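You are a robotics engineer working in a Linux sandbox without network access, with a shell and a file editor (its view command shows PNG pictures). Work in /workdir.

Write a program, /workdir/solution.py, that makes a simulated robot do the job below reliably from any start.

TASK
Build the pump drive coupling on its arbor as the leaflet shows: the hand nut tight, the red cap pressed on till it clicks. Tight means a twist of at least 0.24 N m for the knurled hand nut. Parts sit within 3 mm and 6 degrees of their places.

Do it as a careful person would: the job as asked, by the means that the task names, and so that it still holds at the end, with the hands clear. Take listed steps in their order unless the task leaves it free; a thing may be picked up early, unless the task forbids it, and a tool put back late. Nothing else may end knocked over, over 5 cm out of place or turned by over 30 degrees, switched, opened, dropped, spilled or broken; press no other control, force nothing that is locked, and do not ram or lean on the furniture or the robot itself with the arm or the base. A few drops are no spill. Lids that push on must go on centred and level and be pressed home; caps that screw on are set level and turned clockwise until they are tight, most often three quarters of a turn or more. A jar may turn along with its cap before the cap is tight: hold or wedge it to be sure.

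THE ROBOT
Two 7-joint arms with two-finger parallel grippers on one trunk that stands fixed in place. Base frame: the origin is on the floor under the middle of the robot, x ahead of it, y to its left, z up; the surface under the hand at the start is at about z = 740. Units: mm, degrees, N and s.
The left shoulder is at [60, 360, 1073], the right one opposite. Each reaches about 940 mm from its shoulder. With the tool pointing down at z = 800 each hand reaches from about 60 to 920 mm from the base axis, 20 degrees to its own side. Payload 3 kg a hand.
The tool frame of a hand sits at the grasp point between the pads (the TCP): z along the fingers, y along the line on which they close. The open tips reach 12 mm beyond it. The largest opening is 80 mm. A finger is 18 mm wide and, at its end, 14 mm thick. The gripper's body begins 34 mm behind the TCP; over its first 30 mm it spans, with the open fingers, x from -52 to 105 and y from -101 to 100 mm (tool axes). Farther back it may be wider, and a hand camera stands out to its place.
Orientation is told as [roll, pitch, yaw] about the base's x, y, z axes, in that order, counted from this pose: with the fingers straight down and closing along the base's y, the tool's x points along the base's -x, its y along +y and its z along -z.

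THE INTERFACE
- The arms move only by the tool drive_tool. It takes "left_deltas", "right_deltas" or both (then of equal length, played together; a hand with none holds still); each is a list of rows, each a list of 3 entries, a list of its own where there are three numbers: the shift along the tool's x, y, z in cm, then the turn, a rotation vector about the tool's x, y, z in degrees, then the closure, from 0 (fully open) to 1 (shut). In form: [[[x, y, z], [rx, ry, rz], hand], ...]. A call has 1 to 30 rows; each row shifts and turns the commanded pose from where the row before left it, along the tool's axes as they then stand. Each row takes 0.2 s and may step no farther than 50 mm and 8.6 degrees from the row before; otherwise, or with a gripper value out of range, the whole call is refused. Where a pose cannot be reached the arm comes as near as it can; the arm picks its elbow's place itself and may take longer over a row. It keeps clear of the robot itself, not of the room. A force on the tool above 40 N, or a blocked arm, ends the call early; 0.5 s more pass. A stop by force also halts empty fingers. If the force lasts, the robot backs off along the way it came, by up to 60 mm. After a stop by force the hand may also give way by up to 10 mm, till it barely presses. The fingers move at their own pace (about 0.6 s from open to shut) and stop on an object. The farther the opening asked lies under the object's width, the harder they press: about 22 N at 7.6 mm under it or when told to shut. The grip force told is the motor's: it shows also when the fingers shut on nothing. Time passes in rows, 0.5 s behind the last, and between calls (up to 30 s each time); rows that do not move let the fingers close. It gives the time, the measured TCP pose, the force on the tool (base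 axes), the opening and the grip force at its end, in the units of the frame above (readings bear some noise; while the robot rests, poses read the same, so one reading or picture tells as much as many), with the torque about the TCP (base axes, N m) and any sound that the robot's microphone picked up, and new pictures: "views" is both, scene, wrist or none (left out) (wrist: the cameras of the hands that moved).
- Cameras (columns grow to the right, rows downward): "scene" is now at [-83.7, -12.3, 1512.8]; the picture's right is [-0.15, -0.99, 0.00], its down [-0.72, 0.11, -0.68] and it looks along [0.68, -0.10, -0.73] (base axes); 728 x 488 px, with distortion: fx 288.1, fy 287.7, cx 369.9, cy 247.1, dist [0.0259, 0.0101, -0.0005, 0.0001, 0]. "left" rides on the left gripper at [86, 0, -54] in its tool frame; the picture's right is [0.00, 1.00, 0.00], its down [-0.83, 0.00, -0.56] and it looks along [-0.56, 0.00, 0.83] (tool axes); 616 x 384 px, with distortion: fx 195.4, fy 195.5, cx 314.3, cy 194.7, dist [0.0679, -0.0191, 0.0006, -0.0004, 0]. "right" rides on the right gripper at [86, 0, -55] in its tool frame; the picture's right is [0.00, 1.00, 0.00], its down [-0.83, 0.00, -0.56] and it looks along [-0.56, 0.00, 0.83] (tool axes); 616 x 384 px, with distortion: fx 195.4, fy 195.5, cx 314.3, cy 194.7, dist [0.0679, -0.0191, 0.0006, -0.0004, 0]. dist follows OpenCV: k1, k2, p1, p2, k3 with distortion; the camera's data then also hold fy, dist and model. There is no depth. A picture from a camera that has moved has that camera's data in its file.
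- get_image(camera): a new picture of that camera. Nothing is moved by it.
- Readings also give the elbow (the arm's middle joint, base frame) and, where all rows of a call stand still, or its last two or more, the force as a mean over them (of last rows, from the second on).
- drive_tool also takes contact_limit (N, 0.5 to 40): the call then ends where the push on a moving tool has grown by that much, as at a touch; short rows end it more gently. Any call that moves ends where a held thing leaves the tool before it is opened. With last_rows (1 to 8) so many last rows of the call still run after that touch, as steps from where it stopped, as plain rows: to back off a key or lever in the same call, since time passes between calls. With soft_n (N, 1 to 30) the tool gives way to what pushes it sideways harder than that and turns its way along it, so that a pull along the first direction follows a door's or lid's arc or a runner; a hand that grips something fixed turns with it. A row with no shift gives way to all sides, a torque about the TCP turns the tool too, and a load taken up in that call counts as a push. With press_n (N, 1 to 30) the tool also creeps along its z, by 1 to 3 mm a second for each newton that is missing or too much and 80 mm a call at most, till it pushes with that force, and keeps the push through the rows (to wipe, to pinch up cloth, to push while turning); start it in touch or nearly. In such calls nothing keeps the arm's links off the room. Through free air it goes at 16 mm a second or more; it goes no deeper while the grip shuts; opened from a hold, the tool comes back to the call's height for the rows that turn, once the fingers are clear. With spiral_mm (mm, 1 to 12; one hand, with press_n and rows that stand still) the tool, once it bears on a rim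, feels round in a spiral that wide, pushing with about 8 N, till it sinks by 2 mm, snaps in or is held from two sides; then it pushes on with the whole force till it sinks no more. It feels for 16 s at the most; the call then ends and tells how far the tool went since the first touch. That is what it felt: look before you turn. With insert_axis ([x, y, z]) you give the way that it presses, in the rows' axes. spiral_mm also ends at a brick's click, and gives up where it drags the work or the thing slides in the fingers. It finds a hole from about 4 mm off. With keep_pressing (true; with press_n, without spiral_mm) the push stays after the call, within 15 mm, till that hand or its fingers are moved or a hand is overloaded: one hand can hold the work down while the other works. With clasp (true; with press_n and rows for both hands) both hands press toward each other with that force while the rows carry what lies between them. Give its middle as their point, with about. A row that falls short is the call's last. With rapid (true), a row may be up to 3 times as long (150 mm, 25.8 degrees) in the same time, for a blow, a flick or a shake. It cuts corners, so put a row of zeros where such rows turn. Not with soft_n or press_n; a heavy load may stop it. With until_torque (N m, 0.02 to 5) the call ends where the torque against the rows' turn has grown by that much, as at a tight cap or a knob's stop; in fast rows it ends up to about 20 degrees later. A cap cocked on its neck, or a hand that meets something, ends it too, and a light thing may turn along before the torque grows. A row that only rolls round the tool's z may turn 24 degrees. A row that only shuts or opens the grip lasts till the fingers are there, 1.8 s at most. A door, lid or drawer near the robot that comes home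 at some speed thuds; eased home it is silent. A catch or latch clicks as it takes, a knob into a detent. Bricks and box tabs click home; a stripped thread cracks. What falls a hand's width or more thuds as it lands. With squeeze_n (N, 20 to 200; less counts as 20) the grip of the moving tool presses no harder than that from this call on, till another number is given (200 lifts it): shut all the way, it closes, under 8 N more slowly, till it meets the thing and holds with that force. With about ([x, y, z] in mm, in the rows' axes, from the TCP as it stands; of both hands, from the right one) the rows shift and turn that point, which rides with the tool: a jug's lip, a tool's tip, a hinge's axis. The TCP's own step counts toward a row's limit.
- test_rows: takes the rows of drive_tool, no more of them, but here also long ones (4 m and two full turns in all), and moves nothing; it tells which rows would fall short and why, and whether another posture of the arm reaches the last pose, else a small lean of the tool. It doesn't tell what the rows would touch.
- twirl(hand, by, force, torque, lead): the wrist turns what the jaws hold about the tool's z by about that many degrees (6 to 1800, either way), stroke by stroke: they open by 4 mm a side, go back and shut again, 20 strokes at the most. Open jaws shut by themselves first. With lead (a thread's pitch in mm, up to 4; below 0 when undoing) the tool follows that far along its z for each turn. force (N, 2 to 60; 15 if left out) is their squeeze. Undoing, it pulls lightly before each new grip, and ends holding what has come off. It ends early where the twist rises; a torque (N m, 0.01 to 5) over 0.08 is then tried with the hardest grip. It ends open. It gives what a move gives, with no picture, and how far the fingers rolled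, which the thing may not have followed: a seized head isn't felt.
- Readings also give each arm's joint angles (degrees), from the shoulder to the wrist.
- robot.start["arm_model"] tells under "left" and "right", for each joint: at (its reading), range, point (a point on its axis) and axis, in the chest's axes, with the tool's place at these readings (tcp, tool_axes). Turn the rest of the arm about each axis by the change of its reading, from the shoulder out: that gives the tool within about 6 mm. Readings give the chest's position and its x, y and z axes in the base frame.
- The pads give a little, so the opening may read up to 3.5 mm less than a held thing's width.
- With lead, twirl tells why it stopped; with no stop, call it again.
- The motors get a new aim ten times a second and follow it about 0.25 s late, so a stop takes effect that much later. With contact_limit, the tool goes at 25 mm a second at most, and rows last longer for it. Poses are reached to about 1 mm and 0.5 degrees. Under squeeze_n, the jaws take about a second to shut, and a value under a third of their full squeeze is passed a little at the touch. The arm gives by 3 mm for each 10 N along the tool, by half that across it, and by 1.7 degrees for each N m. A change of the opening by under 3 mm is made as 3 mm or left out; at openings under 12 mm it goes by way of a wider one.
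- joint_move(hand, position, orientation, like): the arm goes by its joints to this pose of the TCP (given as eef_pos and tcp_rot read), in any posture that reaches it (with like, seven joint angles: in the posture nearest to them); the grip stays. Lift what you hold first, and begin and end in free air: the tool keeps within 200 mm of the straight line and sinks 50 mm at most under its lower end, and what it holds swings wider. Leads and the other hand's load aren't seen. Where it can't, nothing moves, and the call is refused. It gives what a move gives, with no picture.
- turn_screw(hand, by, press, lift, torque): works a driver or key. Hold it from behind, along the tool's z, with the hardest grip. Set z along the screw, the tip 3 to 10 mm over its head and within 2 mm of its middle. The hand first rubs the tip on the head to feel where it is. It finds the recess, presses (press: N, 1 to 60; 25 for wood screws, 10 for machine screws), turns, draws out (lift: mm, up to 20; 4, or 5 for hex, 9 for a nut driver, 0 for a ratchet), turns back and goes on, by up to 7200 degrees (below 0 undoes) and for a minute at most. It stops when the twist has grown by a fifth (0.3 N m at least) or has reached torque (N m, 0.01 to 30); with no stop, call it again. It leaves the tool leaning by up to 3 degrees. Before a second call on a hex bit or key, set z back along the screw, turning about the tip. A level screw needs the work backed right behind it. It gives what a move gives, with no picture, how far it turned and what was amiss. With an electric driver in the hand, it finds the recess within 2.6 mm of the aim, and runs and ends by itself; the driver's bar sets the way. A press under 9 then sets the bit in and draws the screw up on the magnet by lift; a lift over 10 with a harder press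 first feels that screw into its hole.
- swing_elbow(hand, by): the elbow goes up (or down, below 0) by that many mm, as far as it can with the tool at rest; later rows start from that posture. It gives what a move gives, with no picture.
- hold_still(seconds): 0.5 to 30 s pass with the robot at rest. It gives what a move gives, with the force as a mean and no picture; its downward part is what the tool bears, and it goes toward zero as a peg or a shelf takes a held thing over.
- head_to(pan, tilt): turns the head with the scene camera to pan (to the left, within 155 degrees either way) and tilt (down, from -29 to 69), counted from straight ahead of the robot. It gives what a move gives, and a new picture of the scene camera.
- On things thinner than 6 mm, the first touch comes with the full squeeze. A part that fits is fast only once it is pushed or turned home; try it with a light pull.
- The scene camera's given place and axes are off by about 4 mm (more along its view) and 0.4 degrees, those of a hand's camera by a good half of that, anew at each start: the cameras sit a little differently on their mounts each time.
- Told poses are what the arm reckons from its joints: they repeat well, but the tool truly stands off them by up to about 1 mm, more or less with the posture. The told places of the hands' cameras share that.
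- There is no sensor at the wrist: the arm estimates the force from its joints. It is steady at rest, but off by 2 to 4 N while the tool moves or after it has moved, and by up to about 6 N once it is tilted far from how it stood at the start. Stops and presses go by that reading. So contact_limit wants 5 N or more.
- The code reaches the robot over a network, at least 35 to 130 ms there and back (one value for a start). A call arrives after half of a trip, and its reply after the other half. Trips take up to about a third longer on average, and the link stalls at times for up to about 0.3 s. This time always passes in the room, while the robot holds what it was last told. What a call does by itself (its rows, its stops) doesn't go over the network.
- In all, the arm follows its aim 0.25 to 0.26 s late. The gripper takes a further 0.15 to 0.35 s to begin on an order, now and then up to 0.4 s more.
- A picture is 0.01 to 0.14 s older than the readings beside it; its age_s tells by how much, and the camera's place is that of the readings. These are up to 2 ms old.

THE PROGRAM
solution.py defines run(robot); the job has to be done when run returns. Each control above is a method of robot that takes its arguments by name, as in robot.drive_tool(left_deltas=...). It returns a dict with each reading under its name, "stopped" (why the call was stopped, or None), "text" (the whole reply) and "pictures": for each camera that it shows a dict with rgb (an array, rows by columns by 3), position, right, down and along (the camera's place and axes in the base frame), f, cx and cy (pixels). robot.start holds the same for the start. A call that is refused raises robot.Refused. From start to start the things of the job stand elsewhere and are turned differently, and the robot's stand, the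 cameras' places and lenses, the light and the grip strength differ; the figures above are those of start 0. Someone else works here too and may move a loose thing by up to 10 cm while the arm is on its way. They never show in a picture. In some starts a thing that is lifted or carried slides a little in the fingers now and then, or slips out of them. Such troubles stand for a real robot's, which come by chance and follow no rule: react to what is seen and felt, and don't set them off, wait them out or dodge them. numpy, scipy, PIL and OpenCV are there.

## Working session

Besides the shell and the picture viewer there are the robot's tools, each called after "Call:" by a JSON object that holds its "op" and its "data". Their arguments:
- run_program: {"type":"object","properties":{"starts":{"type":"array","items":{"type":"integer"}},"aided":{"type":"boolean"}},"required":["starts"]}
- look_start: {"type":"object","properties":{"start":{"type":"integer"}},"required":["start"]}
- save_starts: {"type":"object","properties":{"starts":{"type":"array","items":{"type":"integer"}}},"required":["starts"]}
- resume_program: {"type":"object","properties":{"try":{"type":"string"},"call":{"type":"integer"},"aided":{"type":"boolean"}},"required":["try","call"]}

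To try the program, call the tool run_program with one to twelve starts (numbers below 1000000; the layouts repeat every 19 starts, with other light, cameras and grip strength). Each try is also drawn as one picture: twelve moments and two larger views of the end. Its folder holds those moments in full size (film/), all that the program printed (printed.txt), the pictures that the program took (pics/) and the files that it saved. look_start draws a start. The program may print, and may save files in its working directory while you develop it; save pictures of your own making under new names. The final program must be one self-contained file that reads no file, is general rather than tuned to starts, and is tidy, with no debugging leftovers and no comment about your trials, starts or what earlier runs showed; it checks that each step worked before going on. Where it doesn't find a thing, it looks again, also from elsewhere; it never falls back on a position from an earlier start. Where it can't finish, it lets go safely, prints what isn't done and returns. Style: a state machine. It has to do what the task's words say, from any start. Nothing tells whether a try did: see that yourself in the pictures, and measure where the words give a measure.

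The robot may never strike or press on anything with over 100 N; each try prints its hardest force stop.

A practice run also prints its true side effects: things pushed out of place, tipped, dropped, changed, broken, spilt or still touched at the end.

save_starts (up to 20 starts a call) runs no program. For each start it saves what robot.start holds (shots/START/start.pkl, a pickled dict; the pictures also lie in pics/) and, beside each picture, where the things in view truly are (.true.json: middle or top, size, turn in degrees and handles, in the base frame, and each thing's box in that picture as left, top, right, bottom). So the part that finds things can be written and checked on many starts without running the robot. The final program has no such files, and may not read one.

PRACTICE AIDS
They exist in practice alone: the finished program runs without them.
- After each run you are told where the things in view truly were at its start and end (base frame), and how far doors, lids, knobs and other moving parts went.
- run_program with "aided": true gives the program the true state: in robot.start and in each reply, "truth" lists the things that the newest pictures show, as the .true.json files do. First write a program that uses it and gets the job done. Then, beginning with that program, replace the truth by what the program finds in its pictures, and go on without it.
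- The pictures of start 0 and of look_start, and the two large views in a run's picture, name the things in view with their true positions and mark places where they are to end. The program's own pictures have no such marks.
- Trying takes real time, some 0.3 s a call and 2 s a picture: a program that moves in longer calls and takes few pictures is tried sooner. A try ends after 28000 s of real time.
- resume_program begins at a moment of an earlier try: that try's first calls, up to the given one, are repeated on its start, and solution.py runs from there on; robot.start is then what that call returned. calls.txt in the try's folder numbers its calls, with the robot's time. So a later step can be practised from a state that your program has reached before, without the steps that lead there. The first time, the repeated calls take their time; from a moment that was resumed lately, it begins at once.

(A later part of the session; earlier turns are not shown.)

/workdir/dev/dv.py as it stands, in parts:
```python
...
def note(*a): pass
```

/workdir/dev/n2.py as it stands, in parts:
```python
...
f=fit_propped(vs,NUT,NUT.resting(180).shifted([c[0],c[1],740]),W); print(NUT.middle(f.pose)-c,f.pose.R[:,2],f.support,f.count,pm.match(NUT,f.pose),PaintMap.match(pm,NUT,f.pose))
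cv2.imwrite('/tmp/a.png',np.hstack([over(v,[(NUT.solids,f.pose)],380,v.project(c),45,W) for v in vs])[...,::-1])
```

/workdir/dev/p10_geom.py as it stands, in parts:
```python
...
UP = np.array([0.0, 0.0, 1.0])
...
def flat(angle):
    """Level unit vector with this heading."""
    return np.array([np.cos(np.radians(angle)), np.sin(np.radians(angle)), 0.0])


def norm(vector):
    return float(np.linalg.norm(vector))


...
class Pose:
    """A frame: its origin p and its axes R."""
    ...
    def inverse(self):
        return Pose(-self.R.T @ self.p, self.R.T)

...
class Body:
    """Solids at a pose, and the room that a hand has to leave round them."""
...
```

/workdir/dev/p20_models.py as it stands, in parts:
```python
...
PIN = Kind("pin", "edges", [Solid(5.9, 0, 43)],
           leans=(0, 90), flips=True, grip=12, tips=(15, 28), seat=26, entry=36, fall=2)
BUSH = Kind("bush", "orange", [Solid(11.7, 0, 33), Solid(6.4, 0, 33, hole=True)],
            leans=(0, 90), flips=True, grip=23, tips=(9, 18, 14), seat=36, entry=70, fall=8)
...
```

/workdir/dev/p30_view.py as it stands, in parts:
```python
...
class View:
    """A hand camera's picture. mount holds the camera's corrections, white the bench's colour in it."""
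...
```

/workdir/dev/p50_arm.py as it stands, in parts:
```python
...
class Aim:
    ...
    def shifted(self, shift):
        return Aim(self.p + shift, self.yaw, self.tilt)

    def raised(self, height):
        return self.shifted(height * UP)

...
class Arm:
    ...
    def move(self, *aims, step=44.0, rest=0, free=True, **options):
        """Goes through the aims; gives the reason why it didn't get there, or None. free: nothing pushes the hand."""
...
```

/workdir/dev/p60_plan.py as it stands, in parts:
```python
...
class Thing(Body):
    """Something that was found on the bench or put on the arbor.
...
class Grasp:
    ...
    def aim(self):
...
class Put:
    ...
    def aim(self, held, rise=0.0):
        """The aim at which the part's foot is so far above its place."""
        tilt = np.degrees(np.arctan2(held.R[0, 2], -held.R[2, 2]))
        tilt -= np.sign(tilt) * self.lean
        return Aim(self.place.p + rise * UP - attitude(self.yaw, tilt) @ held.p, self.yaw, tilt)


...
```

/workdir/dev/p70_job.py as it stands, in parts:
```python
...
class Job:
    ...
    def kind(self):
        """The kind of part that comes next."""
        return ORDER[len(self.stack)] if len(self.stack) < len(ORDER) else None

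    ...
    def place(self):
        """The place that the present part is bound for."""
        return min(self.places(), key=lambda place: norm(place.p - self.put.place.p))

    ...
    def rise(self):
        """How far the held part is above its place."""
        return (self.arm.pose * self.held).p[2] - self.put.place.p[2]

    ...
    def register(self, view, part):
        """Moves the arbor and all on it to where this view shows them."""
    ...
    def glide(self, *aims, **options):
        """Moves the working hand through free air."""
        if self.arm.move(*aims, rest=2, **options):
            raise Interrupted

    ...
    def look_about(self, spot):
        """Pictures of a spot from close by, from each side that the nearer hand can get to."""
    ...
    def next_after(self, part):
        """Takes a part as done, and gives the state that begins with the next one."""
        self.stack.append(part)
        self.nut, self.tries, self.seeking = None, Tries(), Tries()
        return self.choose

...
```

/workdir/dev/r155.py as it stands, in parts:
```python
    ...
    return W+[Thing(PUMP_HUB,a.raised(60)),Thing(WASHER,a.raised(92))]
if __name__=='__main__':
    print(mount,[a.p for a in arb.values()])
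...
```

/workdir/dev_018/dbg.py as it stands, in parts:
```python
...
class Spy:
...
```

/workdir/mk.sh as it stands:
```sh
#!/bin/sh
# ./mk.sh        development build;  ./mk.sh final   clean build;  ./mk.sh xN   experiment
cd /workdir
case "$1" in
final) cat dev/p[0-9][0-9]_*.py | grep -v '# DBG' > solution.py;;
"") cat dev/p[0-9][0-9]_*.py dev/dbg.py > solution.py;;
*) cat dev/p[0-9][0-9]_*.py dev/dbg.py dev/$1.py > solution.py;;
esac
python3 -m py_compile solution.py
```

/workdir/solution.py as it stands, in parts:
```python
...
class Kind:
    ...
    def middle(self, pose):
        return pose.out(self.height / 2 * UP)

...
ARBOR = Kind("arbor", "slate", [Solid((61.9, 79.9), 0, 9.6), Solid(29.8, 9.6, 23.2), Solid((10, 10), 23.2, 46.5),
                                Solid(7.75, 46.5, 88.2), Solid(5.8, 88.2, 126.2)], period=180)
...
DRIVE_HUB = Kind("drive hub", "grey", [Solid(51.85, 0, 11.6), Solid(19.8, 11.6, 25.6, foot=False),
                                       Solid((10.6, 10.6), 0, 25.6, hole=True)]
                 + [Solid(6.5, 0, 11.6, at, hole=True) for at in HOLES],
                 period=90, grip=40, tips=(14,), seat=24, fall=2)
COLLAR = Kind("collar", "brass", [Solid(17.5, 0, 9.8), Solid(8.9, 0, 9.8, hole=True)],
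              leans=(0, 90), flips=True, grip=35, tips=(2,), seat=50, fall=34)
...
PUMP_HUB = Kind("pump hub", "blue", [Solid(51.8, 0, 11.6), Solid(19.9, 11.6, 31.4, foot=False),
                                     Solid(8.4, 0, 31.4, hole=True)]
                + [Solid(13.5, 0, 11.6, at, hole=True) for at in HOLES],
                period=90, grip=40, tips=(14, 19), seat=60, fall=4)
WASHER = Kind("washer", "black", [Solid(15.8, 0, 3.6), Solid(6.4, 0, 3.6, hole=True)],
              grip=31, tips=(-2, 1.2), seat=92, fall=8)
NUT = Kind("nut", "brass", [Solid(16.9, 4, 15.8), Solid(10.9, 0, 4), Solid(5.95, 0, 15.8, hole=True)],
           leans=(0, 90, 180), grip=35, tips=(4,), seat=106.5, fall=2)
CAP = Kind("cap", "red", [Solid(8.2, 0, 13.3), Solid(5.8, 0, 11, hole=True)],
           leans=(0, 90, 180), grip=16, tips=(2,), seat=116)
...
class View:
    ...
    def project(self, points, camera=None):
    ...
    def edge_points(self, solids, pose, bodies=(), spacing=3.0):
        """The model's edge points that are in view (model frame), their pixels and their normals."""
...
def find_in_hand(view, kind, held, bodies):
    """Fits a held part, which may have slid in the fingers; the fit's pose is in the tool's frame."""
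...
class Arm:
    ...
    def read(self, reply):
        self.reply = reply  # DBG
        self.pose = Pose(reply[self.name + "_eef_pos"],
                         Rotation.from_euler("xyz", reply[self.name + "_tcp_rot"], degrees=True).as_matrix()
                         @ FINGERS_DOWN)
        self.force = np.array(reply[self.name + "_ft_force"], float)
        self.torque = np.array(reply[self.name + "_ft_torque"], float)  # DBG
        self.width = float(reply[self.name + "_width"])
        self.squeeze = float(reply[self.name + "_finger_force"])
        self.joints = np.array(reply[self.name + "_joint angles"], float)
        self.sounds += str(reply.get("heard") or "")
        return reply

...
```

```bash
cd /workdir; rm -rf runs/0[0-3]*/pics runs/0[0-2]*/v*.pkl; cat > dev/x15.py <<'E'

# experiment: pins set on the flange beside their holes; the inspection's views are kept
import random
class XJob(Job):
    bad=False; k=0
    def insert(self):
        if self.kind is PIN and not self.tries['sab']:
            self.tries['sab']=1; arm=self.arm
            r=random.choice([3,4,6,8,10,12]); a=random.uniform(0,360); note('  SAB',r,a)
            self.glide(arm.aim.shifted(r*flat(a)),step=10)
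            arm.move(arm.aim.raised(8-self.rise()),step=2.5,free=False,contact_limit=5)
            return self.release
        return super().insert()
    def inspect(self):
        if self.kind is not PIN: return super().inspect()
        pose=self.place(); home=self.arbor.pose.inverse()*pose; recs=[]
        for look in (lambda:[self.arm.look()],lambda:self.look_about(pose.p)):
            for view in look():
                self.register(view,Body(PIN.solids,self.arbor.pose*home)); h=self.arbor.pose*home
                recs.append(dict(view=view.args,home=(h.p,h.R),world=[(b.kind.name,b.pose.p,b.pose.R) for b in [self.arbor]+self.stack]))
        T=[t for t in self.robot.truth if t['name']=='drive pin']; t=min(T,key=lambda t:norm(np.array(t['centre'])-pose.p-22*UP))
        self.k+=1; pickle.dump(dict(recs=recs,truth=t),open(f'seat{self.k}.pkl','wb')); c=np.array(t['centre'],float)
        note('  XT',c-pose.p-22*UP,t['tilt'])
        if abs(c[2]-788)<2 and t['tilt']<8: return self.next_after(Thing(PIN,pose,margin=1))
        if t['tilt']<5 and abs(c[2]-798)<2:
            self.loose.append(Thing(PIN,Pose(c-22*UP),studied=True)); return self.choose
        self.fallen[PIN]=c; return self.survey
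    def choose(self):
        return None if self.kind is BUSH else super().choose()
_vi=View.__init__
def _init(s,*a): _vi(s,*a); s.args=(a[0],(a[1].p,a[1].R),a[2],a[3],s.white)
View.__init__=_init
def run(robot):
    XJob(Spy(robot)).run()
E
./mk.sh x15; du -sh runs
```

```text
16G	runs
```

Call:
{"op": "run_program", "data": {"starts": [184,175,176,177,179,181,144,155], "aided": true}}

```text
start 184: the program ran to its end; ended at 1372 s after 588 calls; force stops 0; side effects: none; picture: runs/060_start184/film.png
truly, at the start (base frame, mm): drive pin middle [604.0, 165.0, 762.0], turned -94.0 degrees; coupling bush middle [652.0, -508.0, 757.0], turned 112.0 degrees; drive pin middle [724.0, 254.0, 762.0], turned -11.0 degrees; coupling bush middle [836.0, -330.0, 757.0], turned -161.0 degrees; drive pin middle [703.0, 51.0, 762.0], turned 105.0 degrees; coupling bush middle [663.0, -424.0, 757.0], turned 119.0 degrees; drive pin middle [944.0, 265.0, 762.0], turned 176.0 degrees; coupling bush middle [856.0, -451.0, 757.0], turned -130.0 degrees; square-bore drive hub middle [521.0, 38.0, 753.0], turned 163.0 degrees; spacer collar middle [686.0, 386.0, 745.0], turned 132.0 degrees; pump-side hub middle [740.0, -214.0, 756.0], turned -129.0 degrees; thrust washer middle [498.0, -351.0, 754.0], turned -74.0 degrees; knurled hand nut middle [798.0, -49.0, 748.0], turned 24.0 degrees; thread guard cap middle [847.0, 76.0, 747.0], turned 50.0 degrees; washer stand middle [498.0, -351.0, 746.0], turned -74.0 degrees; inlet dust cap middle [615.0, 510.0, 748.0], turned -90.0 degrees
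truly, at the end (base frame, mm): drive pin middle [714.0, -74.0, 782.0], turned -3.0 degrees; coupling bush middle [652.0, -508.0, 757.0], turned 112.0 degrees; drive pin middle [659.0, -91.0, 788.0], turned -161.0 degrees; coupling bush middle [836.0, -330.0, 757.0], turned -161.0 degrees; drive pin middle [711.0, -39.0, 788.0], turned 0.0 degrees; coupling bush middle [663.0, -424.0, 757.0], turned 119.0 degrees; drive pin middle [994.0, 278.0, 746.0], turned -5.0 degrees; coupling bush middle [856.0, -451.0, 757.0], turned -130.0 degrees; square-bore drive hub middle [685.0, -65.0, 777.0], turned 180.0 degrees; spacer collar middle [685.0, -65.0, 795.0], turned 8.0 degrees; pump-side hub middle [740.0, -214.0, 756.0], turned -129.0 degrees; thrust washer middle [498.0, -351.0, 754.0], turned -74.0 degrees; knurled hand nut middle [798.0, -49.0, 748.0], turned 24.0 degrees; thread guard cap middle [847.0, 76.0, 747.0], turned 50.0 degrees
The pin could not be taken where it was seen; looking again.
The pin could not be taken where it was seen; looking again.
Not done: pin, pin, bush, bush, bush, bush, pump hub, washer, nut, cap (8 tries to find the part where a hand can take it failed).

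start 175: the program ran to its end; ended at 1692 s after 718 calls; force stops 0; side effects: none; picture: runs/060_start175/film.png
truly, at the start (base frame, mm): drive pin middle [719.0, 180.0, 762.0], turned -37.0 degrees; coupling bush middle [572.0, -118.0, 757.0], turned -76.0 degrees; drive pin middle [750.0, 131.0, 762.0], turned 53.0 degrees; coupling bush middle [539.0, -266.0, 757.0], turned 163.0 degrees; drive pin middle [658.0, 387.0, 762.0], turned 76.0 degrees; coupling bush middle [757.0, 23.0, 757.0], turned 163.0 degrees; drive pin middle [504.0, 196.0, 762.0], turned 38.0 degrees; coupling bush middle [673.0, -108.0, 757.0], turned -180.0 degrees; square-bore drive hub middle [424.0, 341.0, 753.0], turned 13.0 degrees; spacer collar middle [664.0, 474.0, 745.0], turned 152.0 degrees; pump-side hub middle [449.0, 70.0, 756.0], turned 163.0 degrees; thrust washer middle [649.0, -250.0, 754.0], turned -92.0 degrees; knurled hand nut middle [499.0, -75.0, 748.0], turned 156.0 degrees; thread guard cap middle [668.0, 344.0, 747.0], turned 13.0 degrees; washer stand middle [649.0, -250.0, 746.0], turned -92.0 degrees
truly, at the end (base frame, mm): drive pin middle [626.0, 52.0, 782.0], turned -118.0 degrees; coupling bush middle [572.0, -118.0, 757.0], turned -76.0 degrees; drive pin middle [609.0, 111.0, 788.0], turned -16.0 degrees; coupling bush middle [539.0, -266.0, 757.0], turned 163.0 degrees; drive pin middle [662.0, 111.0, 788.0], turned 146.0 degrees; coupling bush middle [777.0, 29.0, 757.0], turned 175.0 degrees; drive pin middle [593.0, 43.0, 772.0], turned 125.0 degrees; coupling bush middle [673.0, -108.0, 757.0], turned -180.0 degrees; square-bore drive hub middle [635.0, 85.0, 777.0], turned 0.0 degrees; spacer collar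 middle [635.0, 85.0, 795.0], turned 72.0 degrees; pump-side hub middle [449.0, 70.0, 756.0], turned 163.0 degrees; thrust washer middle [649.0, -250.0, 754.0], turned -92.0 degrees; knurled hand nut middle [499.0, -75.0, 748.0], turned 156.0 degrees; thread guard cap middle [668.0, 344.0, 747.0], turned 13.0 degrees
Not done: pin, pin, bush, bush, bush, bush, pump hub, washer, nut, cap (8 tries to find the part where a hand can take it failed).

start 176: the program ran to its end; ended at 661 s after 310 calls; force stops 0; side effects: none; picture: runs/060_start176/film.png
truly, at the start (base frame, mm): drive pin middle [679.0, 366.0, 762.0], turned -130.0 degrees; coupling bush middle [741.0, -248.0, 757.0], turned -156.0 degrees; drive pin middle [740.0, 118.0, 762.0], turned 80.0 degrees; coupling bush middle [783.0, -197.0, 757.0], turned -94.0 degrees; drive pin middle [745.0, -123.0, 762.0], turned 57.0 degrees; coupling bush middle [633.0, -435.0, 757.0], turned 70.0 degrees; drive pin middle [745.0, -41.0, 762.0], turned 15.0 degrees; coupling bush middle [737.0, -411.0, 757.0], turned -102.0 degrees; square-bore drive hub middle [577.0, 214.0, 753.0], turned 35.0 degrees; spacer collar middle [524.0, -41.0, 745.0], turned 164.0 degrees; pump-side hub middle [616.0, -214.0, 756.0], turned 163.0 degrees; thrust washer middle [582.0, -361.0, 754.0], turned -92.0 degrees; knurled hand nut middle [461.0, -113.0, 748.0], turned 132.0 degrees; thread guard cap middle [759.0, 56.0, 747.0], turned -173.0 degrees; washer stand middle [582.0, -361.0, 746.0], turned -92.0 degrees; pin rack middle [725.0, 240.0, 750.0], turned -90.0 degrees
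truly, at the end (base frame, mm): drive pin middle [661.0, 11.0, 788.0], turned -60.0 degrees; coupling bush middle [741.0, -248.0, 757.0], turned -156.0 degrees; drive pin middle [608.0, -42.0, 788.0], turned 91.0 degrees; coupling bush middle [783.0, -197.0, 757.0], turned -94.0 degrees; drive pin middle [661.0, -41.0, 788.0], turned -105.0 degrees; coupling bush middle [633.0, -435.0, 757.0], turned 70.0 degrees; drive pin middle [421.0, 10.0, 746.0], turned -162.0 degrees; coupling bush middle [737.0, -411.0, 757.0], turned -102.0 degrees; square-bore drive hub middle [635.0, -15.0, 777.0], turned 0.0 degrees; spacer collar middle [635.0, -15.0, 795.0], turned 125.0 degrees; pump-side hub middle [616.0, -214.0, 756.0], turned 163.0 degrees; thrust washer middle [582.0, -361.0, 754.0], turned -92.0 degrees; knurled hand nut middle [461.0, -113.0, 748.0], turned 132.0 degrees; thread guard cap middle [759.0, 56.0, 747.0], turned -173.0 degrees; coupling leaflet middle [912.0, -117.0, 873.0], turned -88.0 degrees; pin rack middle [725.0, 240.0, 750.0], turned -90.0 degrees
The collar could not be taken where it was seen; looking again.

start 177: the program ran to its end; ended at 664 s after 312 calls; force stops 0; side effects: none; picture: runs/060_start177/film.png
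truly, at the start (base frame, mm): drive pin middle [650.0, 279.0, 762.0], turned -104.0 degrees; coupling bush middle [543.0, 19.0, 757.0], turned 41.0 degrees; drive pin middle [765.0, 6.0, 762.0], turned 105.0 degrees; coupling bush middle [531.0, -52.0, 757.0], turned -46.0 degrees; drive pin middle [822.0, 208.0, 762.0], turned -9.0 degrees; coupling bush middle [711.0, -275.0, 757.0], turned 63.0 degrees; drive pin middle [490.0, -62.0, 762.0], turned -140.0 degrees; coupling bush middle [804.0, -374.0, 757.0], turned 0.0 degrees; square-bore drive hub middle [614.0, 135.0, 753.0], turned -87.0 degrees; spacer collar middle [482.0, 1.0, 745.0], turned 98.0 degrees; pump-side hub middle [575.0, -215.0, 756.0], turned 72.0 degrees; thrust washer middle [545.0, -347.0, 754.0], turned -73.0 degrees; knurled hand nut middle [752.0, -196.0, 748.0], turned -91.0 degrees; thread guard cap middle [578.0, 232.0, 747.0], turned -81.0 degrees; washer stand middle [545.0, -347.0, 746.0], turned -73.0 degrees; pin rack middle [725.0, 190.0, 750.0], turned -90.0 degrees
truly, at the end (base frame, mm): drive pin middle [609.0, -91.0, 788.0], turned -163.0 degrees; coupling bush middle [543.0, 19.0, 757.0], turned 41.0 degrees; drive pin middle [661.0, -91.0, 788.0], turned -102.0 degrees; coupling bush middle [531.0, -52.0, 757.0], turned -46.0 degrees; drive pin middle [609.0, -38.0, 788.0], turned -40.0 degrees; coupling bush middle [711.0, -275.0, 757.0], turned 63.0 degrees; drive pin middle [661.0, -39.0, 788.0], turned -131.0 degrees; coupling bush middle [804.0, -374.0, 757.0], turned 0.0 degrees; square-bore drive hub middle [635.0, -65.0, 777.0], turned 90.0 degrees; spacer collar middle [635.0, -65.0, 795.0], turned 79.0 degrees; pump-side hub middle [575.0, -215.0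, 756.0], turned 72.0 degrees; thrust washer middle [545.0, -347.0, 754.0], turned -73.0 degrees; knurled hand nut middle [752.0, -196.0, 748.0], turned -91.0 degrees; thread guard cap middle [578.0, 232.0, 747.0], turned -81.0 degrees; pin rack middle [725.0, 190.0, 750.0], turned -90.0 degrees; coupling leaflet middle [929.0, -65.0, 873.0], turned -90.0 degrees

start 179: the program ran to its end; ended at 1218 s after 530 calls; force stops 0; side effects: none; picture: runs/060_start179/film.png
truly, at the start (base frame, mm): drive pin middle [892.0, 210.0, 762.0], turned 112.0 degrees; coupling bush middle [781.0, -26.0, 757.0], turned -125.0 degrees; drive pin middle [674.0, 110.0, 762.0], turned -8.0 degrees; coupling bush middle [725.0, -18.0, 757.0], turned 39.0 degrees; drive pin middle [516.0, 276.0, 762.0], turned -106.0 degrees; coupling bush middle [494.0, -100.0, 757.0], turned 15.0 degrees; drive pin middle [628.0, 92.0, 762.0], turned -161.0 degrees; coupling bush middle [688.0, -462.0, 757.0], turned 98.0 degrees; square-bore drive hub middle [488.0, 144.0, 753.0], turned 108.0 degrees; spacer collar middle [539.0, -23.0, 745.0], turned 11.0 degrees; pump-side hub middle [694.0, -284.0, 756.0], turned 29.0 degrees; thrust washer middle [487.0, -377.0, 754.0], turned -53.0 degrees; knurled hand nut middle [512.0, -218.0, 748.0], turned -158.0 degrees; thread guard cap middle [592.0, 87.0, 747.0], turned 140.0 degrees; washer stand middle [487.0, -377.0, 746.0], turned -53.0 degrees; pin rack middle [725.0, 190.0, 750.0], turned -90.0 degrees
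truly, at the end (base frame, mm): drive pin middle [610.0, -92.0, 788.0], turned 154.0 degrees; coupling bush middle [781.0, -26.0, 757.0], turned -125.0 degrees; drive pin middle [608.0, -39.0, 788.0], turned -54.0 degrees; coupling bush middle [725.0, -18.0, 757.0], turned 39.0 degrees; drive pin middle [660.0, -38.0, 788.0], turned -14.0 degrees; coupling bush middle [494.0, -100.0, 757.0], turned 15.0 degrees; drive pin middle [623.0, 154.0, 746.0], turned -91.0 degrees; coupling bush middle [688.0, -462.0, 757.0], turned 98.0 degrees; square-bore drive hub middle [635.0, -65.0, 777.0], turned 2.0 degrees; spacer collar middle [635.0, -65.0, 795.0], turned 123.0 degrees; pump-side hub middle [694.0, -284.0, 756.0], turned 29.0 degrees; thrust washer middle [487.0, -377.0, 754.0], turned -53.0 degrees; knurled hand nut middle [512.0, -218.0, 748.0], turned -158.0 degrees; thread guard cap middle [592.0, 87.0, 747.0], turned 140.0 degrees; pin rack middle [725.0, 190.0, 750.0], turned -90.0 degrees; coupling leaflet middle [918.0, -118.0, 873.0], turned -93.0 degrees

start 181: the program ran to its end; ended at 646 s after 311 calls; force stops 0; side effects: none; picture: runs/060_start181/film.png
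truly, at the start (base frame, mm): drive pin middle [583.0, 212.0, 762.0], turned 166.0 degrees; coupling bush middle [544.0, -478.0, 757.0], turned -148.0 degrees; drive pin middle [460.0, 114.0, 762.0], turned 124.0 degrees; coupling bush middle [765.0, -173.0, 757.0], turned -26.0 degrees; drive pin middle [768.0, -44.0, 762.0], turned -138.0 degrees; coupling bush middle [760.0, -410.0, 757.0], turned 132.0 degrees; drive pin middle [608.0, 61.0, 762.0], turned 136.0 degrees; coupling bush middle [736.0, -467.0, 757.0], turned 122.0 degrees; square-bore drive hub middle [471.0, -72.0, 753.0], turned -95.0 degrees; spacer collar middle [538.0, 191.0, 745.0], turned -89.0 degrees; pump-side hub middle [678.0, -282.0, 756.0], turned -161.0 degrees; thrust washer middle [610.0, -447.0, 754.0], turned -91.0 degrees; knurled hand nut middle [566.0, -254.0, 748.0], turned 36.0 degrees; thread guard cap middle [498.0, 274.0, 747.0], turned -100.0 degrees; washer stand middle [610.0, -447.0, 746.0], turned -91.0 degrees; inlet dust cap middle [565.0, 460.0, 748.0], turned -90.0 degrees
truly, at the end (base frame, mm): drive pin middle [522.0, -190.0, 746.0], turned -54.0 degrees; coupling bush middle [544.0, -478.0, 757.0], turned -148.0 degrees; drive pin middle [608.0, -90.0, 788.0], turned -35.0 degrees; coupling bush middle [765.0, -173.0, 757.0], turned -26.0 degrees; drive pin middle [662.0, -140.0, 788.0], turned -18.0 degrees; coupling bush middle [760.0, -410.0, 757.0], turned 132.0 degrees; drive pin middle [661.0, -88.0, 788.0], turned 26.0 degrees; coupling bush middle [736.0, -467.0, 757.0], turned 122.0 degrees; square-bore drive hub middle [635.0, -115.0, 777.0], turned -89.0 degrees; spacer collar middle [635.0, -115.0, 795.0], turned -68.0 degrees; pump-side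 hub middle [678.0, -282.0, 756.0], turned -161.0 degrees; thrust washer middle [610.0, -447.0, 754.0], turned -91.0 degrees; knurled hand nut middle [566.0, -254.0, 748.0], turned 36.0 degrees; thread guard cap middle [498.0, 274.0, 747.0], turned -100.0 degrees; pin rack middle [725.0, 140.0, 750.0], turned -90.0 degrees; coupling leaflet middle [931.0, -190.0, 873.0], turned -90.0 degrees
The pin has slipped out of the fingers; looking for it.

start 144: the program ran to its end; ended at 1612 s after 679 calls; force stops 0; side effects: none; picture: runs/060_start144/film.png
truly, at the start (base frame, mm): drive pin middle [704.0, -29.0, 762.0], turned 41.0 degrees; coupling bush middle [769.0, -358.0, 757.0], turned 140.0 degrees; drive pin middle [470.0, 168.0, 762.0], turned 115.0 degrees; coupling bush middle [488.0, -398.0, 757.0], turned -65.0 degrees; drive pin middle [479.0, 120.0, 762.0], turned 13.0 degrees; coupling bush middle [548.0, -100.0, 757.0], turned -122.0 degrees; drive pin middle [743.0, -39.0, 762.0], turned -3.0 degrees; coupling bush middle [634.0, -130.0, 757.0], turned -106.0 degrees; square-bore drive hub middle [612.0, 173.0, 753.0], turned -67.0 degrees; spacer collar middle [536.0, 297.0, 745.0], turned -18.0 degrees; pump-side hub middle [701.0, -240.0, 756.0], turned 91.0 degrees; thrust washer middle [600.0, -324.0, 754.0], turned -89.0 degrees; knurled hand nut middle [706.0, -382.0, 748.0], turned 7.0 degrees; thread guard cap middle [447.0, -50.0, 747.0], turned -125.0 degrees; washer stand middle [600.0, -324.0, 746.0], turned -89.0 degrees; pin rack middle [725.0, 240.0, 750.0], turned -90.0 degrees
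truly, at the end (base frame, mm): drive pin middle [661.0, 11.0, 788.0], turned 37.0 degrees; coupling bush middle [769.0, -358.0, 757.0], turned 140.0 degrees; drive pin middle [661.0, -41.0, 788.0], turned -14.0 degrees; coupling bush middle [488.0, -398.0, 757.0], turned -65.0 degrees; drive pin middle [650.0, 6.0, 798.0], turned 112.0 degrees; coupling bush middle [548.0, -100.0, 757.0], turned -122.0 degrees; drive pin middle [615.0, 5.0, 792.0], turned -4.0 degrees; coupling bush middle [634.0, -130.0, 757.0], turned -106.0 degrees; square-bore drive hub middle [635.0, -15.0, 777.0], turned -90.0 degrees; spacer collar middle [635.0, -15.0, 795.0], turned 156.0 degrees; pump-side hub middle [701.0, -240.0, 756.0], turned 91.0 degrees; thrust washer middle [600.0, -324.0, 754.0], turned -89.0 degrees; knurled hand nut middle [706.0, -382.0, 748.0], turned 7.0 degrees; thread guard cap middle [447.0, -50.0, 747.0], turned -125.0 degrees
The collar has slipped out of the fingers; looking for it.
The pin could not be taken where it was seen; looking again.
Not done: pin, pin, bush, bush, bush, bush, pump hub, washer, nut, cap (8 tries to find the part where a hand can take it failed).

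start 155: the program ran to its end; ended at 1927 s after 816 calls; force stops 0; side effects: none; picture: runs/060_start155/film.png
truly, at the start (base frame, mm): drive pin middle [632.0, 63.0, 762.0], turned -21.0 degrees; coupling bush middle [772.0, -164.0, 757.0], turned -131.0 degrees; drive pin middle [701.0, 61.0, 762.0], turned -102.0 degrees; coupling bush middle [708.0, -290.0, 757.0], turned 6.0 degrees; drive pin middle [574.0, 355.0, 762.0], turned 177.0 degrees; coupling bush middle [795.0, -344.0, 757.0], turned 18.0 degrees; drive pin middle [631.0, 101.0, 762.0], turned 66.0 degrees; coupling bush middle [791.0, -412.0, 757.0], turned -135.0 degrees; square-bore drive hub middle [524.0, 30.0, 753.0], turned 54.0 degrees; spacer collar middle [543.0, 244.0, 745.0], turned 135.0 degrees; pump-side hub middle [515.0, -211.0, 756.0], turned -157.0 degrees; thrust washer middle [702.0, -420.0, 754.0], turned -76.0 degrees; knurled hand nut middle [743.0, -227.0, 748.0], turned 120.0 degrees; thread guard cap middle [665.0, 132.0, 747.0], turned -151.0 degrees; washer stand middle [702.0, -420.0, 746.0], turned -76.0 degrees; pin rack middle [775.0, 190.0, 750.0], turned -90.0 degrees
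truly, at the end (base frame, mm): drive pin middle [658.0, -39.0, 788.0], turned -105.0 degrees; coupling bush middle [772.0, -164.0, 757.0], turned -131.0 degrees; drive pin middle [711.0, -90.0, 788.0], turned 34.0 degrees; coupling bush middle [708.0, -290.0, 757.0], turned 6.0 degrees; drive pin middle [666.0, -86.0, 792.0], turned 114.0 degrees; coupling bush middle [795.0, -344.0, 757.0], turned 18.0 degrees; drive pin middle [711.0, -38.0, 788.0], turned -23.0 degrees; coupling bush middle [791.0, -412.0, 757.0], turned -135.0 degrees; square-bore drive hub middle [685.0, -65.0, 777.0], turned 1.0 degrees; spacer collar middle [685.0, -65.0, 795.0], turned 31.0 degrees; pump-side hub middle [515.0, -211.0, 756.0], turned -157.0 degrees; thrust washer middle [702.0, -420.0, 754.0], turned -76.0 degrees; knurled hand nut middle [743.0, -227.0, 748.0], turned 120.0 degrees; thread guard cap middle [665.0, 132.0, 747.0], turned -151.0 degrees
The pin has slipped out of the fingers; looking for it.
The pin could not be taken where it was seen; looking again.
A move ended early; planning anew.
Not done: pin, pin, bush, bush, bush, bush, pump hub, washer, nut, cap (8 tries to find the part where a hand can take it failed).
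```

```bash
cd /workdir; ./mk.sh; cat > /tmp/ih.py <<'E'
import sys,glob,pickle,os
sys.path.insert(0,'/workdir')
from solution import *
import solution as S
KINDS={k.name:k for k in (ARBOR,DRIVE_HUB,COLLAR,PIN,BUSH,PUMP_HUB,WASHER,NUT,CAP)}
def load(f):
    p=pickle.load(open(f,'rb')); h=p['h']; L=p['last']
    hand=Pose(L[h+'_eef_pos'],Rotation.from_euler('xyz',L[h+'_tcp_rot'],degrees=True).as_matrix()@np.diag([-1.,1,-1]))
    v=View(p['pic'],hand,L[h+'_width'],p['mount'],p['white'])
    world=[Thing(KINDS[n],Pose(a,b),margin=1) for n,a,b in p['world']]
    held=Pose(*p['held']); c=PIN.middle(hand*held)
    T=[t for t in p['truth'] or [] if t['name']=='drive pin']
    t=min(T,key=lambda t:norm(np.array(t['centre'])-c)) if T else None
    return v,held,world,t,p
def draw(v,poses,half=45,z=6):
    c=v.project(PIN.middle(poses[0])[None])[0]; x0,y0=int(c[0]-half),int(c[1]-half)
    im=cv2.resize(np.pad(v.rgb,((100,100),(100,100),(0,0)))[y0+100:y0+100+2*half,x0+100:x0+100+2*half],None,fx=z,fy=z,interpolation=cv2.INTER_CUBIC).clip(0,255).astype(np.uint8)
    for pose,col in zip(poses,[(0,200,0),(255,0,0),(0,0,255)]):
        for q in v.edge_points(PIN.solids,pose,spacing=1.5)[1]: cv2.circle(im,(int((q[0]-x0+.5)*z),int((q[1]-y0+.5)*z)),2,col,-1)
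    return im
if __name__=='__main__':
    ims=[]
    for f in sys.argv[1:]:
        v,held,world,t,p=load(f); fit=find_in_hand(v,PIN,held,world); tp=Pose(np.array(t['centre'])-21.5*UP)
        print(f,PIN.middle(v.hand*fit.pose)-t['centre'],fit.support,PIN.middle(v.hand*held)-t['centre'])
        ims.append(draw(v,[tp,v.hand*fit.pose]))
    while len(ims)%3: ims.append(ims[0]*0)
    cv2.imwrite('/tmp/a.png',np.vstack([np.hstack(ims[i:i+3]) for i in range(0,len(ims),3)])[...,::-1])
E
ls runs/0[45]*/*clear.pkl | wc -l; python3 /tmp/ih.py runs/059_start184/v186_l_align.pkl runs/059_start184/v193_l_align.pkl runs/059_start184/v195_l_clear.pkl runs/059_start17[679]/*clear.pkl
```

```text
58
runs/059_start184/v186_l_align.pkl [5.35 2.58 3.42] 0.7711167991161346 [ 3.82  2.23 -0.22]
runs/059_start184/v193_l_align.pkl [ 10.73   3.66 -13.58] 0.7325727918148041 [5.91 2.57 2.79]
runs/059_start184/v195_l_clear.pkl [ 10.53   3.26 -17.69] 0.5478894925117493 [5.41 2.46 2.89]
runs/059_start176/v112_r_clear.pkl [ 3.12 -1.31 -1.85] 0.7350151362419128 [-0.61  0.33  1.29]
runs/059_start177/v132_r_clear.pkl [ 3.53 -1.49 -1.14] 0.7258064568042756 [-0.85  1.07 -0.01]
runs/059_start177/v138_r_clear.pkl [ 2.1 -1.8 -1.6] 0.8484848737716675 [ 2.28 -2.56 -1.75]
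runs/059_start179/v168_l_clear.pkl [-2.62 -1.6  -3.32] 0.6359695458412171 [ 1.24  1.24 20.41]
```

View /tmp/a.png

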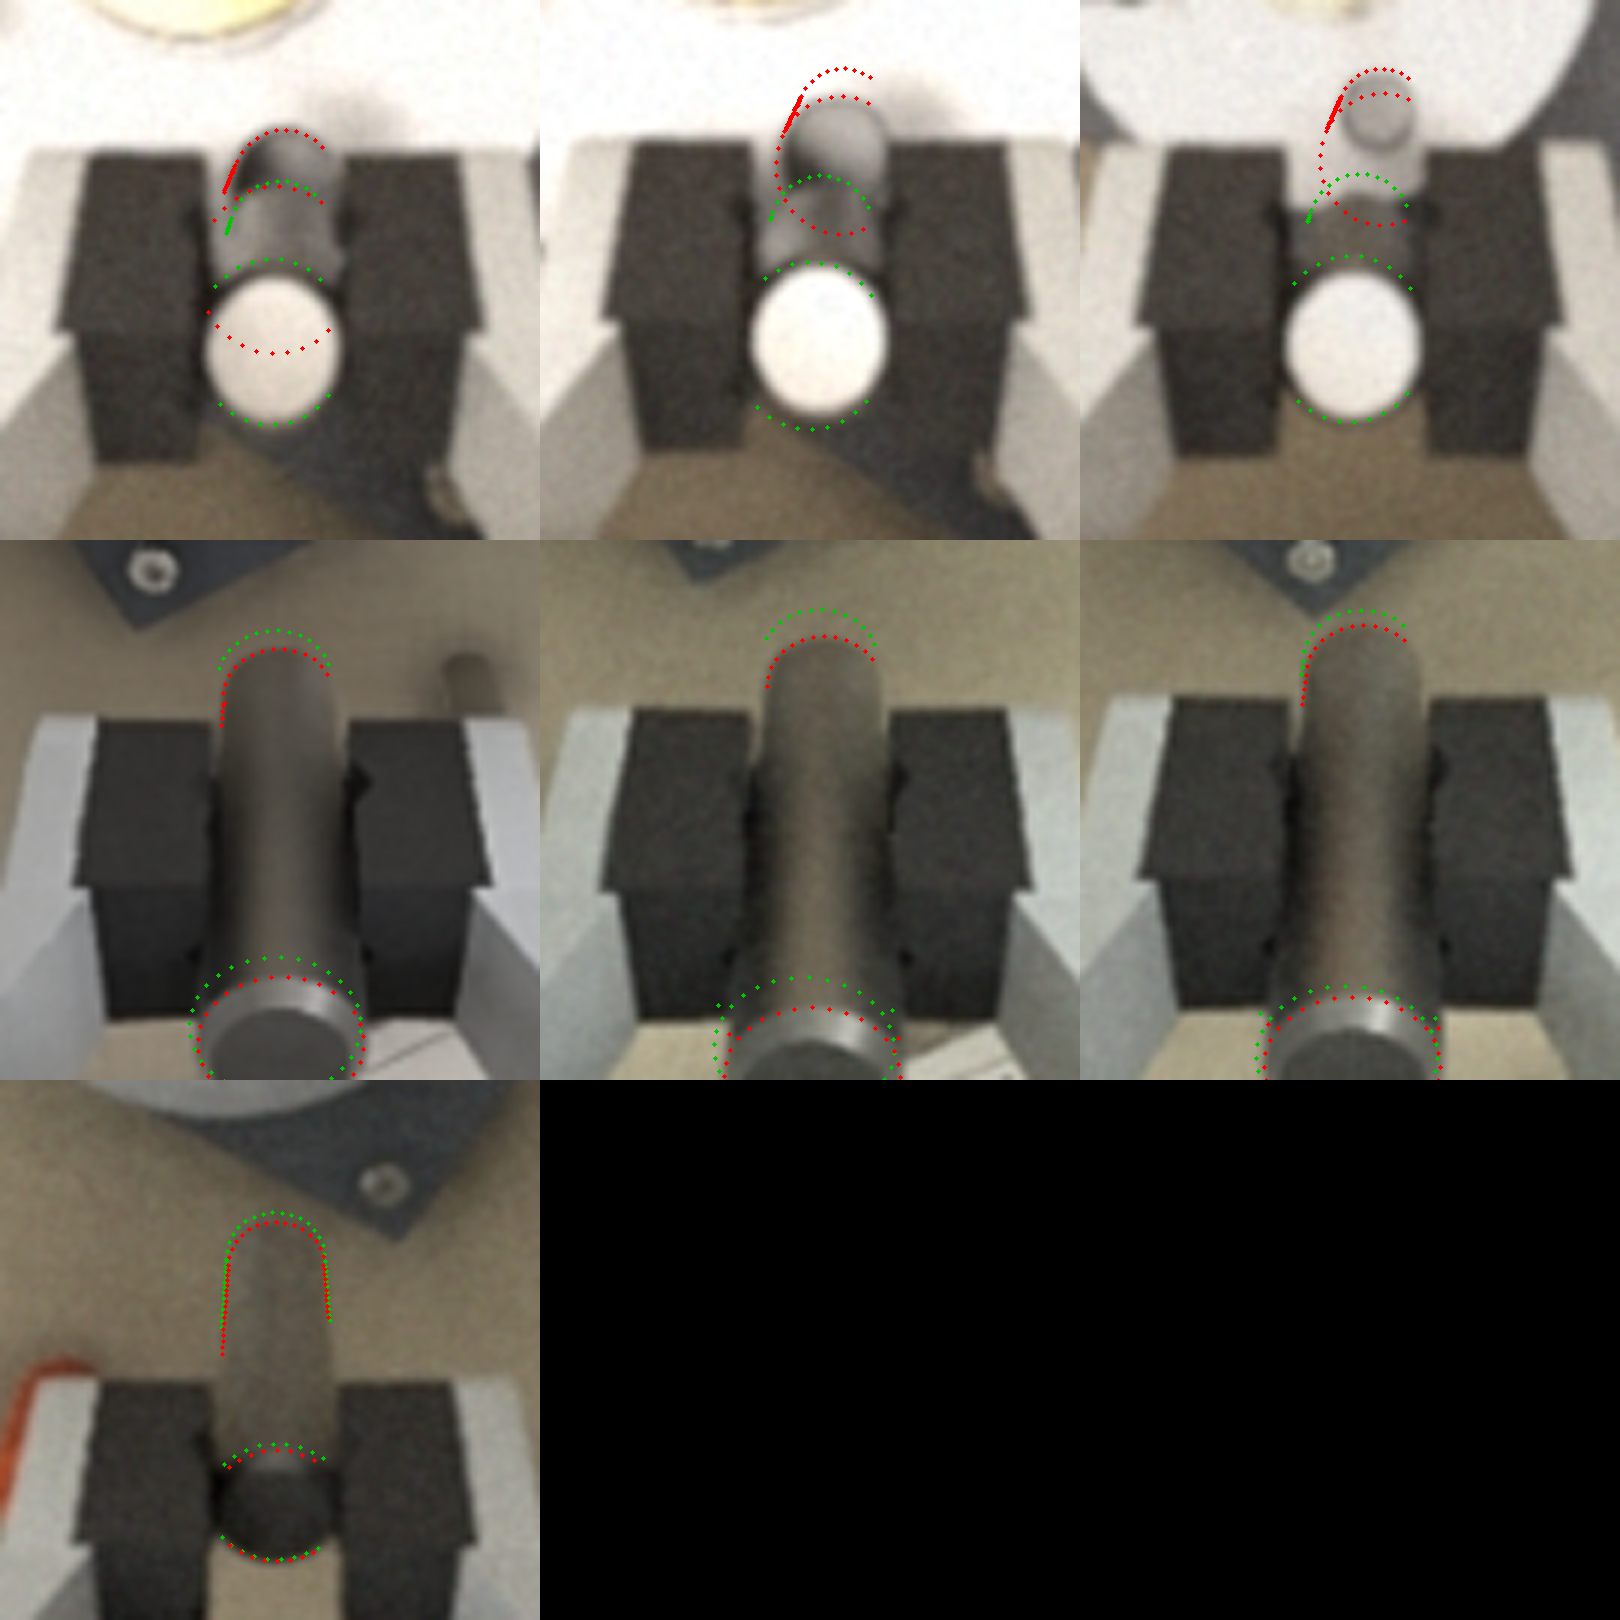

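```bash
cd /workdir; sed -n '/^class Solid/,/^class Body/p' solution.py; cat > /tmp/ih2.py <<'E'
import sys; sys.path.insert(0,'/tmp')
from ih import *
recs=[]
for f in sorted(glob.glob('runs/04[0-9]*/v*_align.pkl')+glob.glob('runs/0[56]*/v*_align.pkl')+glob.glob('runs/0[456]*/v*_clear.pkl')):
    p=pickle.load(open(f,'rb'))
    if p.get('kind')!='pin' or not p['truth']: continue
    v,held,world,t,p=load(f)
    if t is None or norm(np.array(t['centre'])-PIN.middle(v.hand*held))>32: continue
    p['truth']=[t]; p['f']=f; p['last']={k:x for k,x in p['last'].items() if k.startswith(p['h'])}; recs.append(p)
pickle.dump(recs,open('/tmp/pinrecs.pkl','wb')); print(len(recs))
E
python3 /tmp/ih2.py
```

```text
class Solid:
    """A cylinder (one size: its radius) or a box (two half sizes) that stands along z.

    A hole only adds its rim to what is seen. lean shears the solid along x as it rises.
    """

    def __init__(self, size, z0, z1, at=(0.0, 0.0), hole=False, foot=True, lean=0.0):
        self.round = np.isscalar(size)
        self.half = np.array([size, size] if self.round else size, float)
        self.z0, self.z1, self.at = z0, z1, np.array(at, float)
        self.hole, self.foot, self.lean = hole, foot, np.array([lean, 0.0])

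    def across(self, points):
        return points[..., :2] - self.at - self.lean * points[..., 2:]

    def spot(self, xy, z):
        return np.c_[xy + self.at + self.lean * z, np.full(len(xy), z)]

    def distance(self, points):
        """Distance of points from the solid, below 0 inside it."""
        z = points[..., 2]
        x, y = points[..., 0] - self.at[0] - self.lean[0] * z, points[..., 1] - self.at[1]
        if self.round:
            side = np.sqrt(x * x + y * y) - self.half[0]
        else:
            side = outside((np.abs(x) - self.half[0]) / np.hypot(1, self.lean[0]), np.abs(y) - self.half[1])
        return outside(side, np.maximum(self.z0 - z, z - self.z1))

    def blocks(self, points, eye, grow):
        """How far the sight from the eye to each point gets, as a share of the way, past the solid grown by so much."""
        xy, half = self.across(points), self.half + grow
        ray = np.c_[self.across(eye) - xy, eye[2] - points[:, 2]]
        ray = np.where(np.abs(ray) < 1e-9, 1e-9, ray)
        a, b = (self.z0 - grow - points[:, 2]) / ray[:, 2], (self.z1 + grow - points[:, 2]) / ray[:, 2]
        enter, leave = np.maximum(np.minimum(a, b), 0), np.minimum(np.maximum(a, b), 1)
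        if self.round:
            square = (ray[:, :2] ** 2).sum(1)
            middle = -(xy * ray[:, :2]).sum(1) / square
            root = np.sqrt(np.maximum(middle ** 2 - ((xy ** 2).sum(1) - half[0] ** 2) / square, 0))
            enter, leave = np.maximum(enter, middle - root), np.minimum(leave, middle + root)
        else:
            a, b = (-half - xy) / ray[:, :2], (half - xy) / ray[:, :2]
            enter, leave = np.maximum(enter, np.minimum(a, b).max(1)), np.minimum(leave, np.maximum(a, b).min(1))
        return np.where(enter < leave, 1 - leave, 1.0)

    def rim(self, step, grow=0.0):
        """Points round the solid's section, grown by so much, and the normals there."""
        half = np.maximum(self.half + grow, 0.01)
        if self.round:
            angle = np.linspace(0, 2 * np.pi, 4 * max(2, int(np.ceil(1.6 * half[0] / step))), endpoint=False)
            normal = np.c_[np.cos(angle), np.sin(angle)]
            return half[0] * normal, normal
        rim, normal = [], []
        for face in np.array([[1, 0], [0, 1], [-1, 0], [0, -1]]):
            along = np.abs(face[::-1])
            shares = np.linspace(-1, 1, 1 + int(np.ceil(2 * (along @ half) / step)))
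            rim.append(face * half + shares[:, None] * along * half)
            normal.append(np.tile(face, (len(shares), 1)))
        return np.vstack(rim), np.vstack(normal).astype(float)

    def skin(self, step, grow=0.0):
        """Points all over the surface of the solid, grown by so much."""
        low, high = self.z0 - grow, max(self.z1 + grow, self.z0 - grow)
        points = [self.spot(self.rim(step, grow)[0], z)
                  for z in np.linspace(low, high, 1 + int(np.ceil((high - low) / step)))]
        for inset in np.arange(step, self.half.min() + grow + step / 2, step):
            points += [self.spot(self.rim(step, grow - inset)[0], z) for z in (low, high)]
        return np.vstack(points)

    def outline(self, eye, step):
        """Points on the edges as seen from the eye, and the edges' directions there."""
        rim, normal = self.rim(step)
        away = self.across(eye)
        if not self.round:
            corners = np.array([[1, 1], [1, -1], [-1, 1], [-1, -1]]) * self.half
            clear = (np.abs(rim) < self.half - 1).any(1)
            rim, normal = rim[clear], normal[clear]
        elif norm(away) > 1.3 * self.half[0]:
            side = np.arctan2(away[1], away[0]) + np.array([-1, 1]) * np.arccos(self.half[0] / norm(away))
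            corners = self.half[0] * np.c_[np.cos(side), np.sin(side)]
        else:
            corners = np.zeros((0, 2))
        along = np.c_[-normal[:, 1], normal[:, 0], np.zeros(len(rim))]
        points = [self.spot(rim, z) for z in (self.z1, self.z0)[:1 + self.foot]]
        ways = [along] * len(points)
        if not self.hole:
            for z in np.arange(self.z0 + 2, self.z1 - 1.9, step):
                points.append(self.spot(corners, z))
                ways.append(np.tile(np.r_[self.lean, 1], (len(corners), 1)))
        return np.vstack(points), np.vstack(ways)


class Body:
500
```

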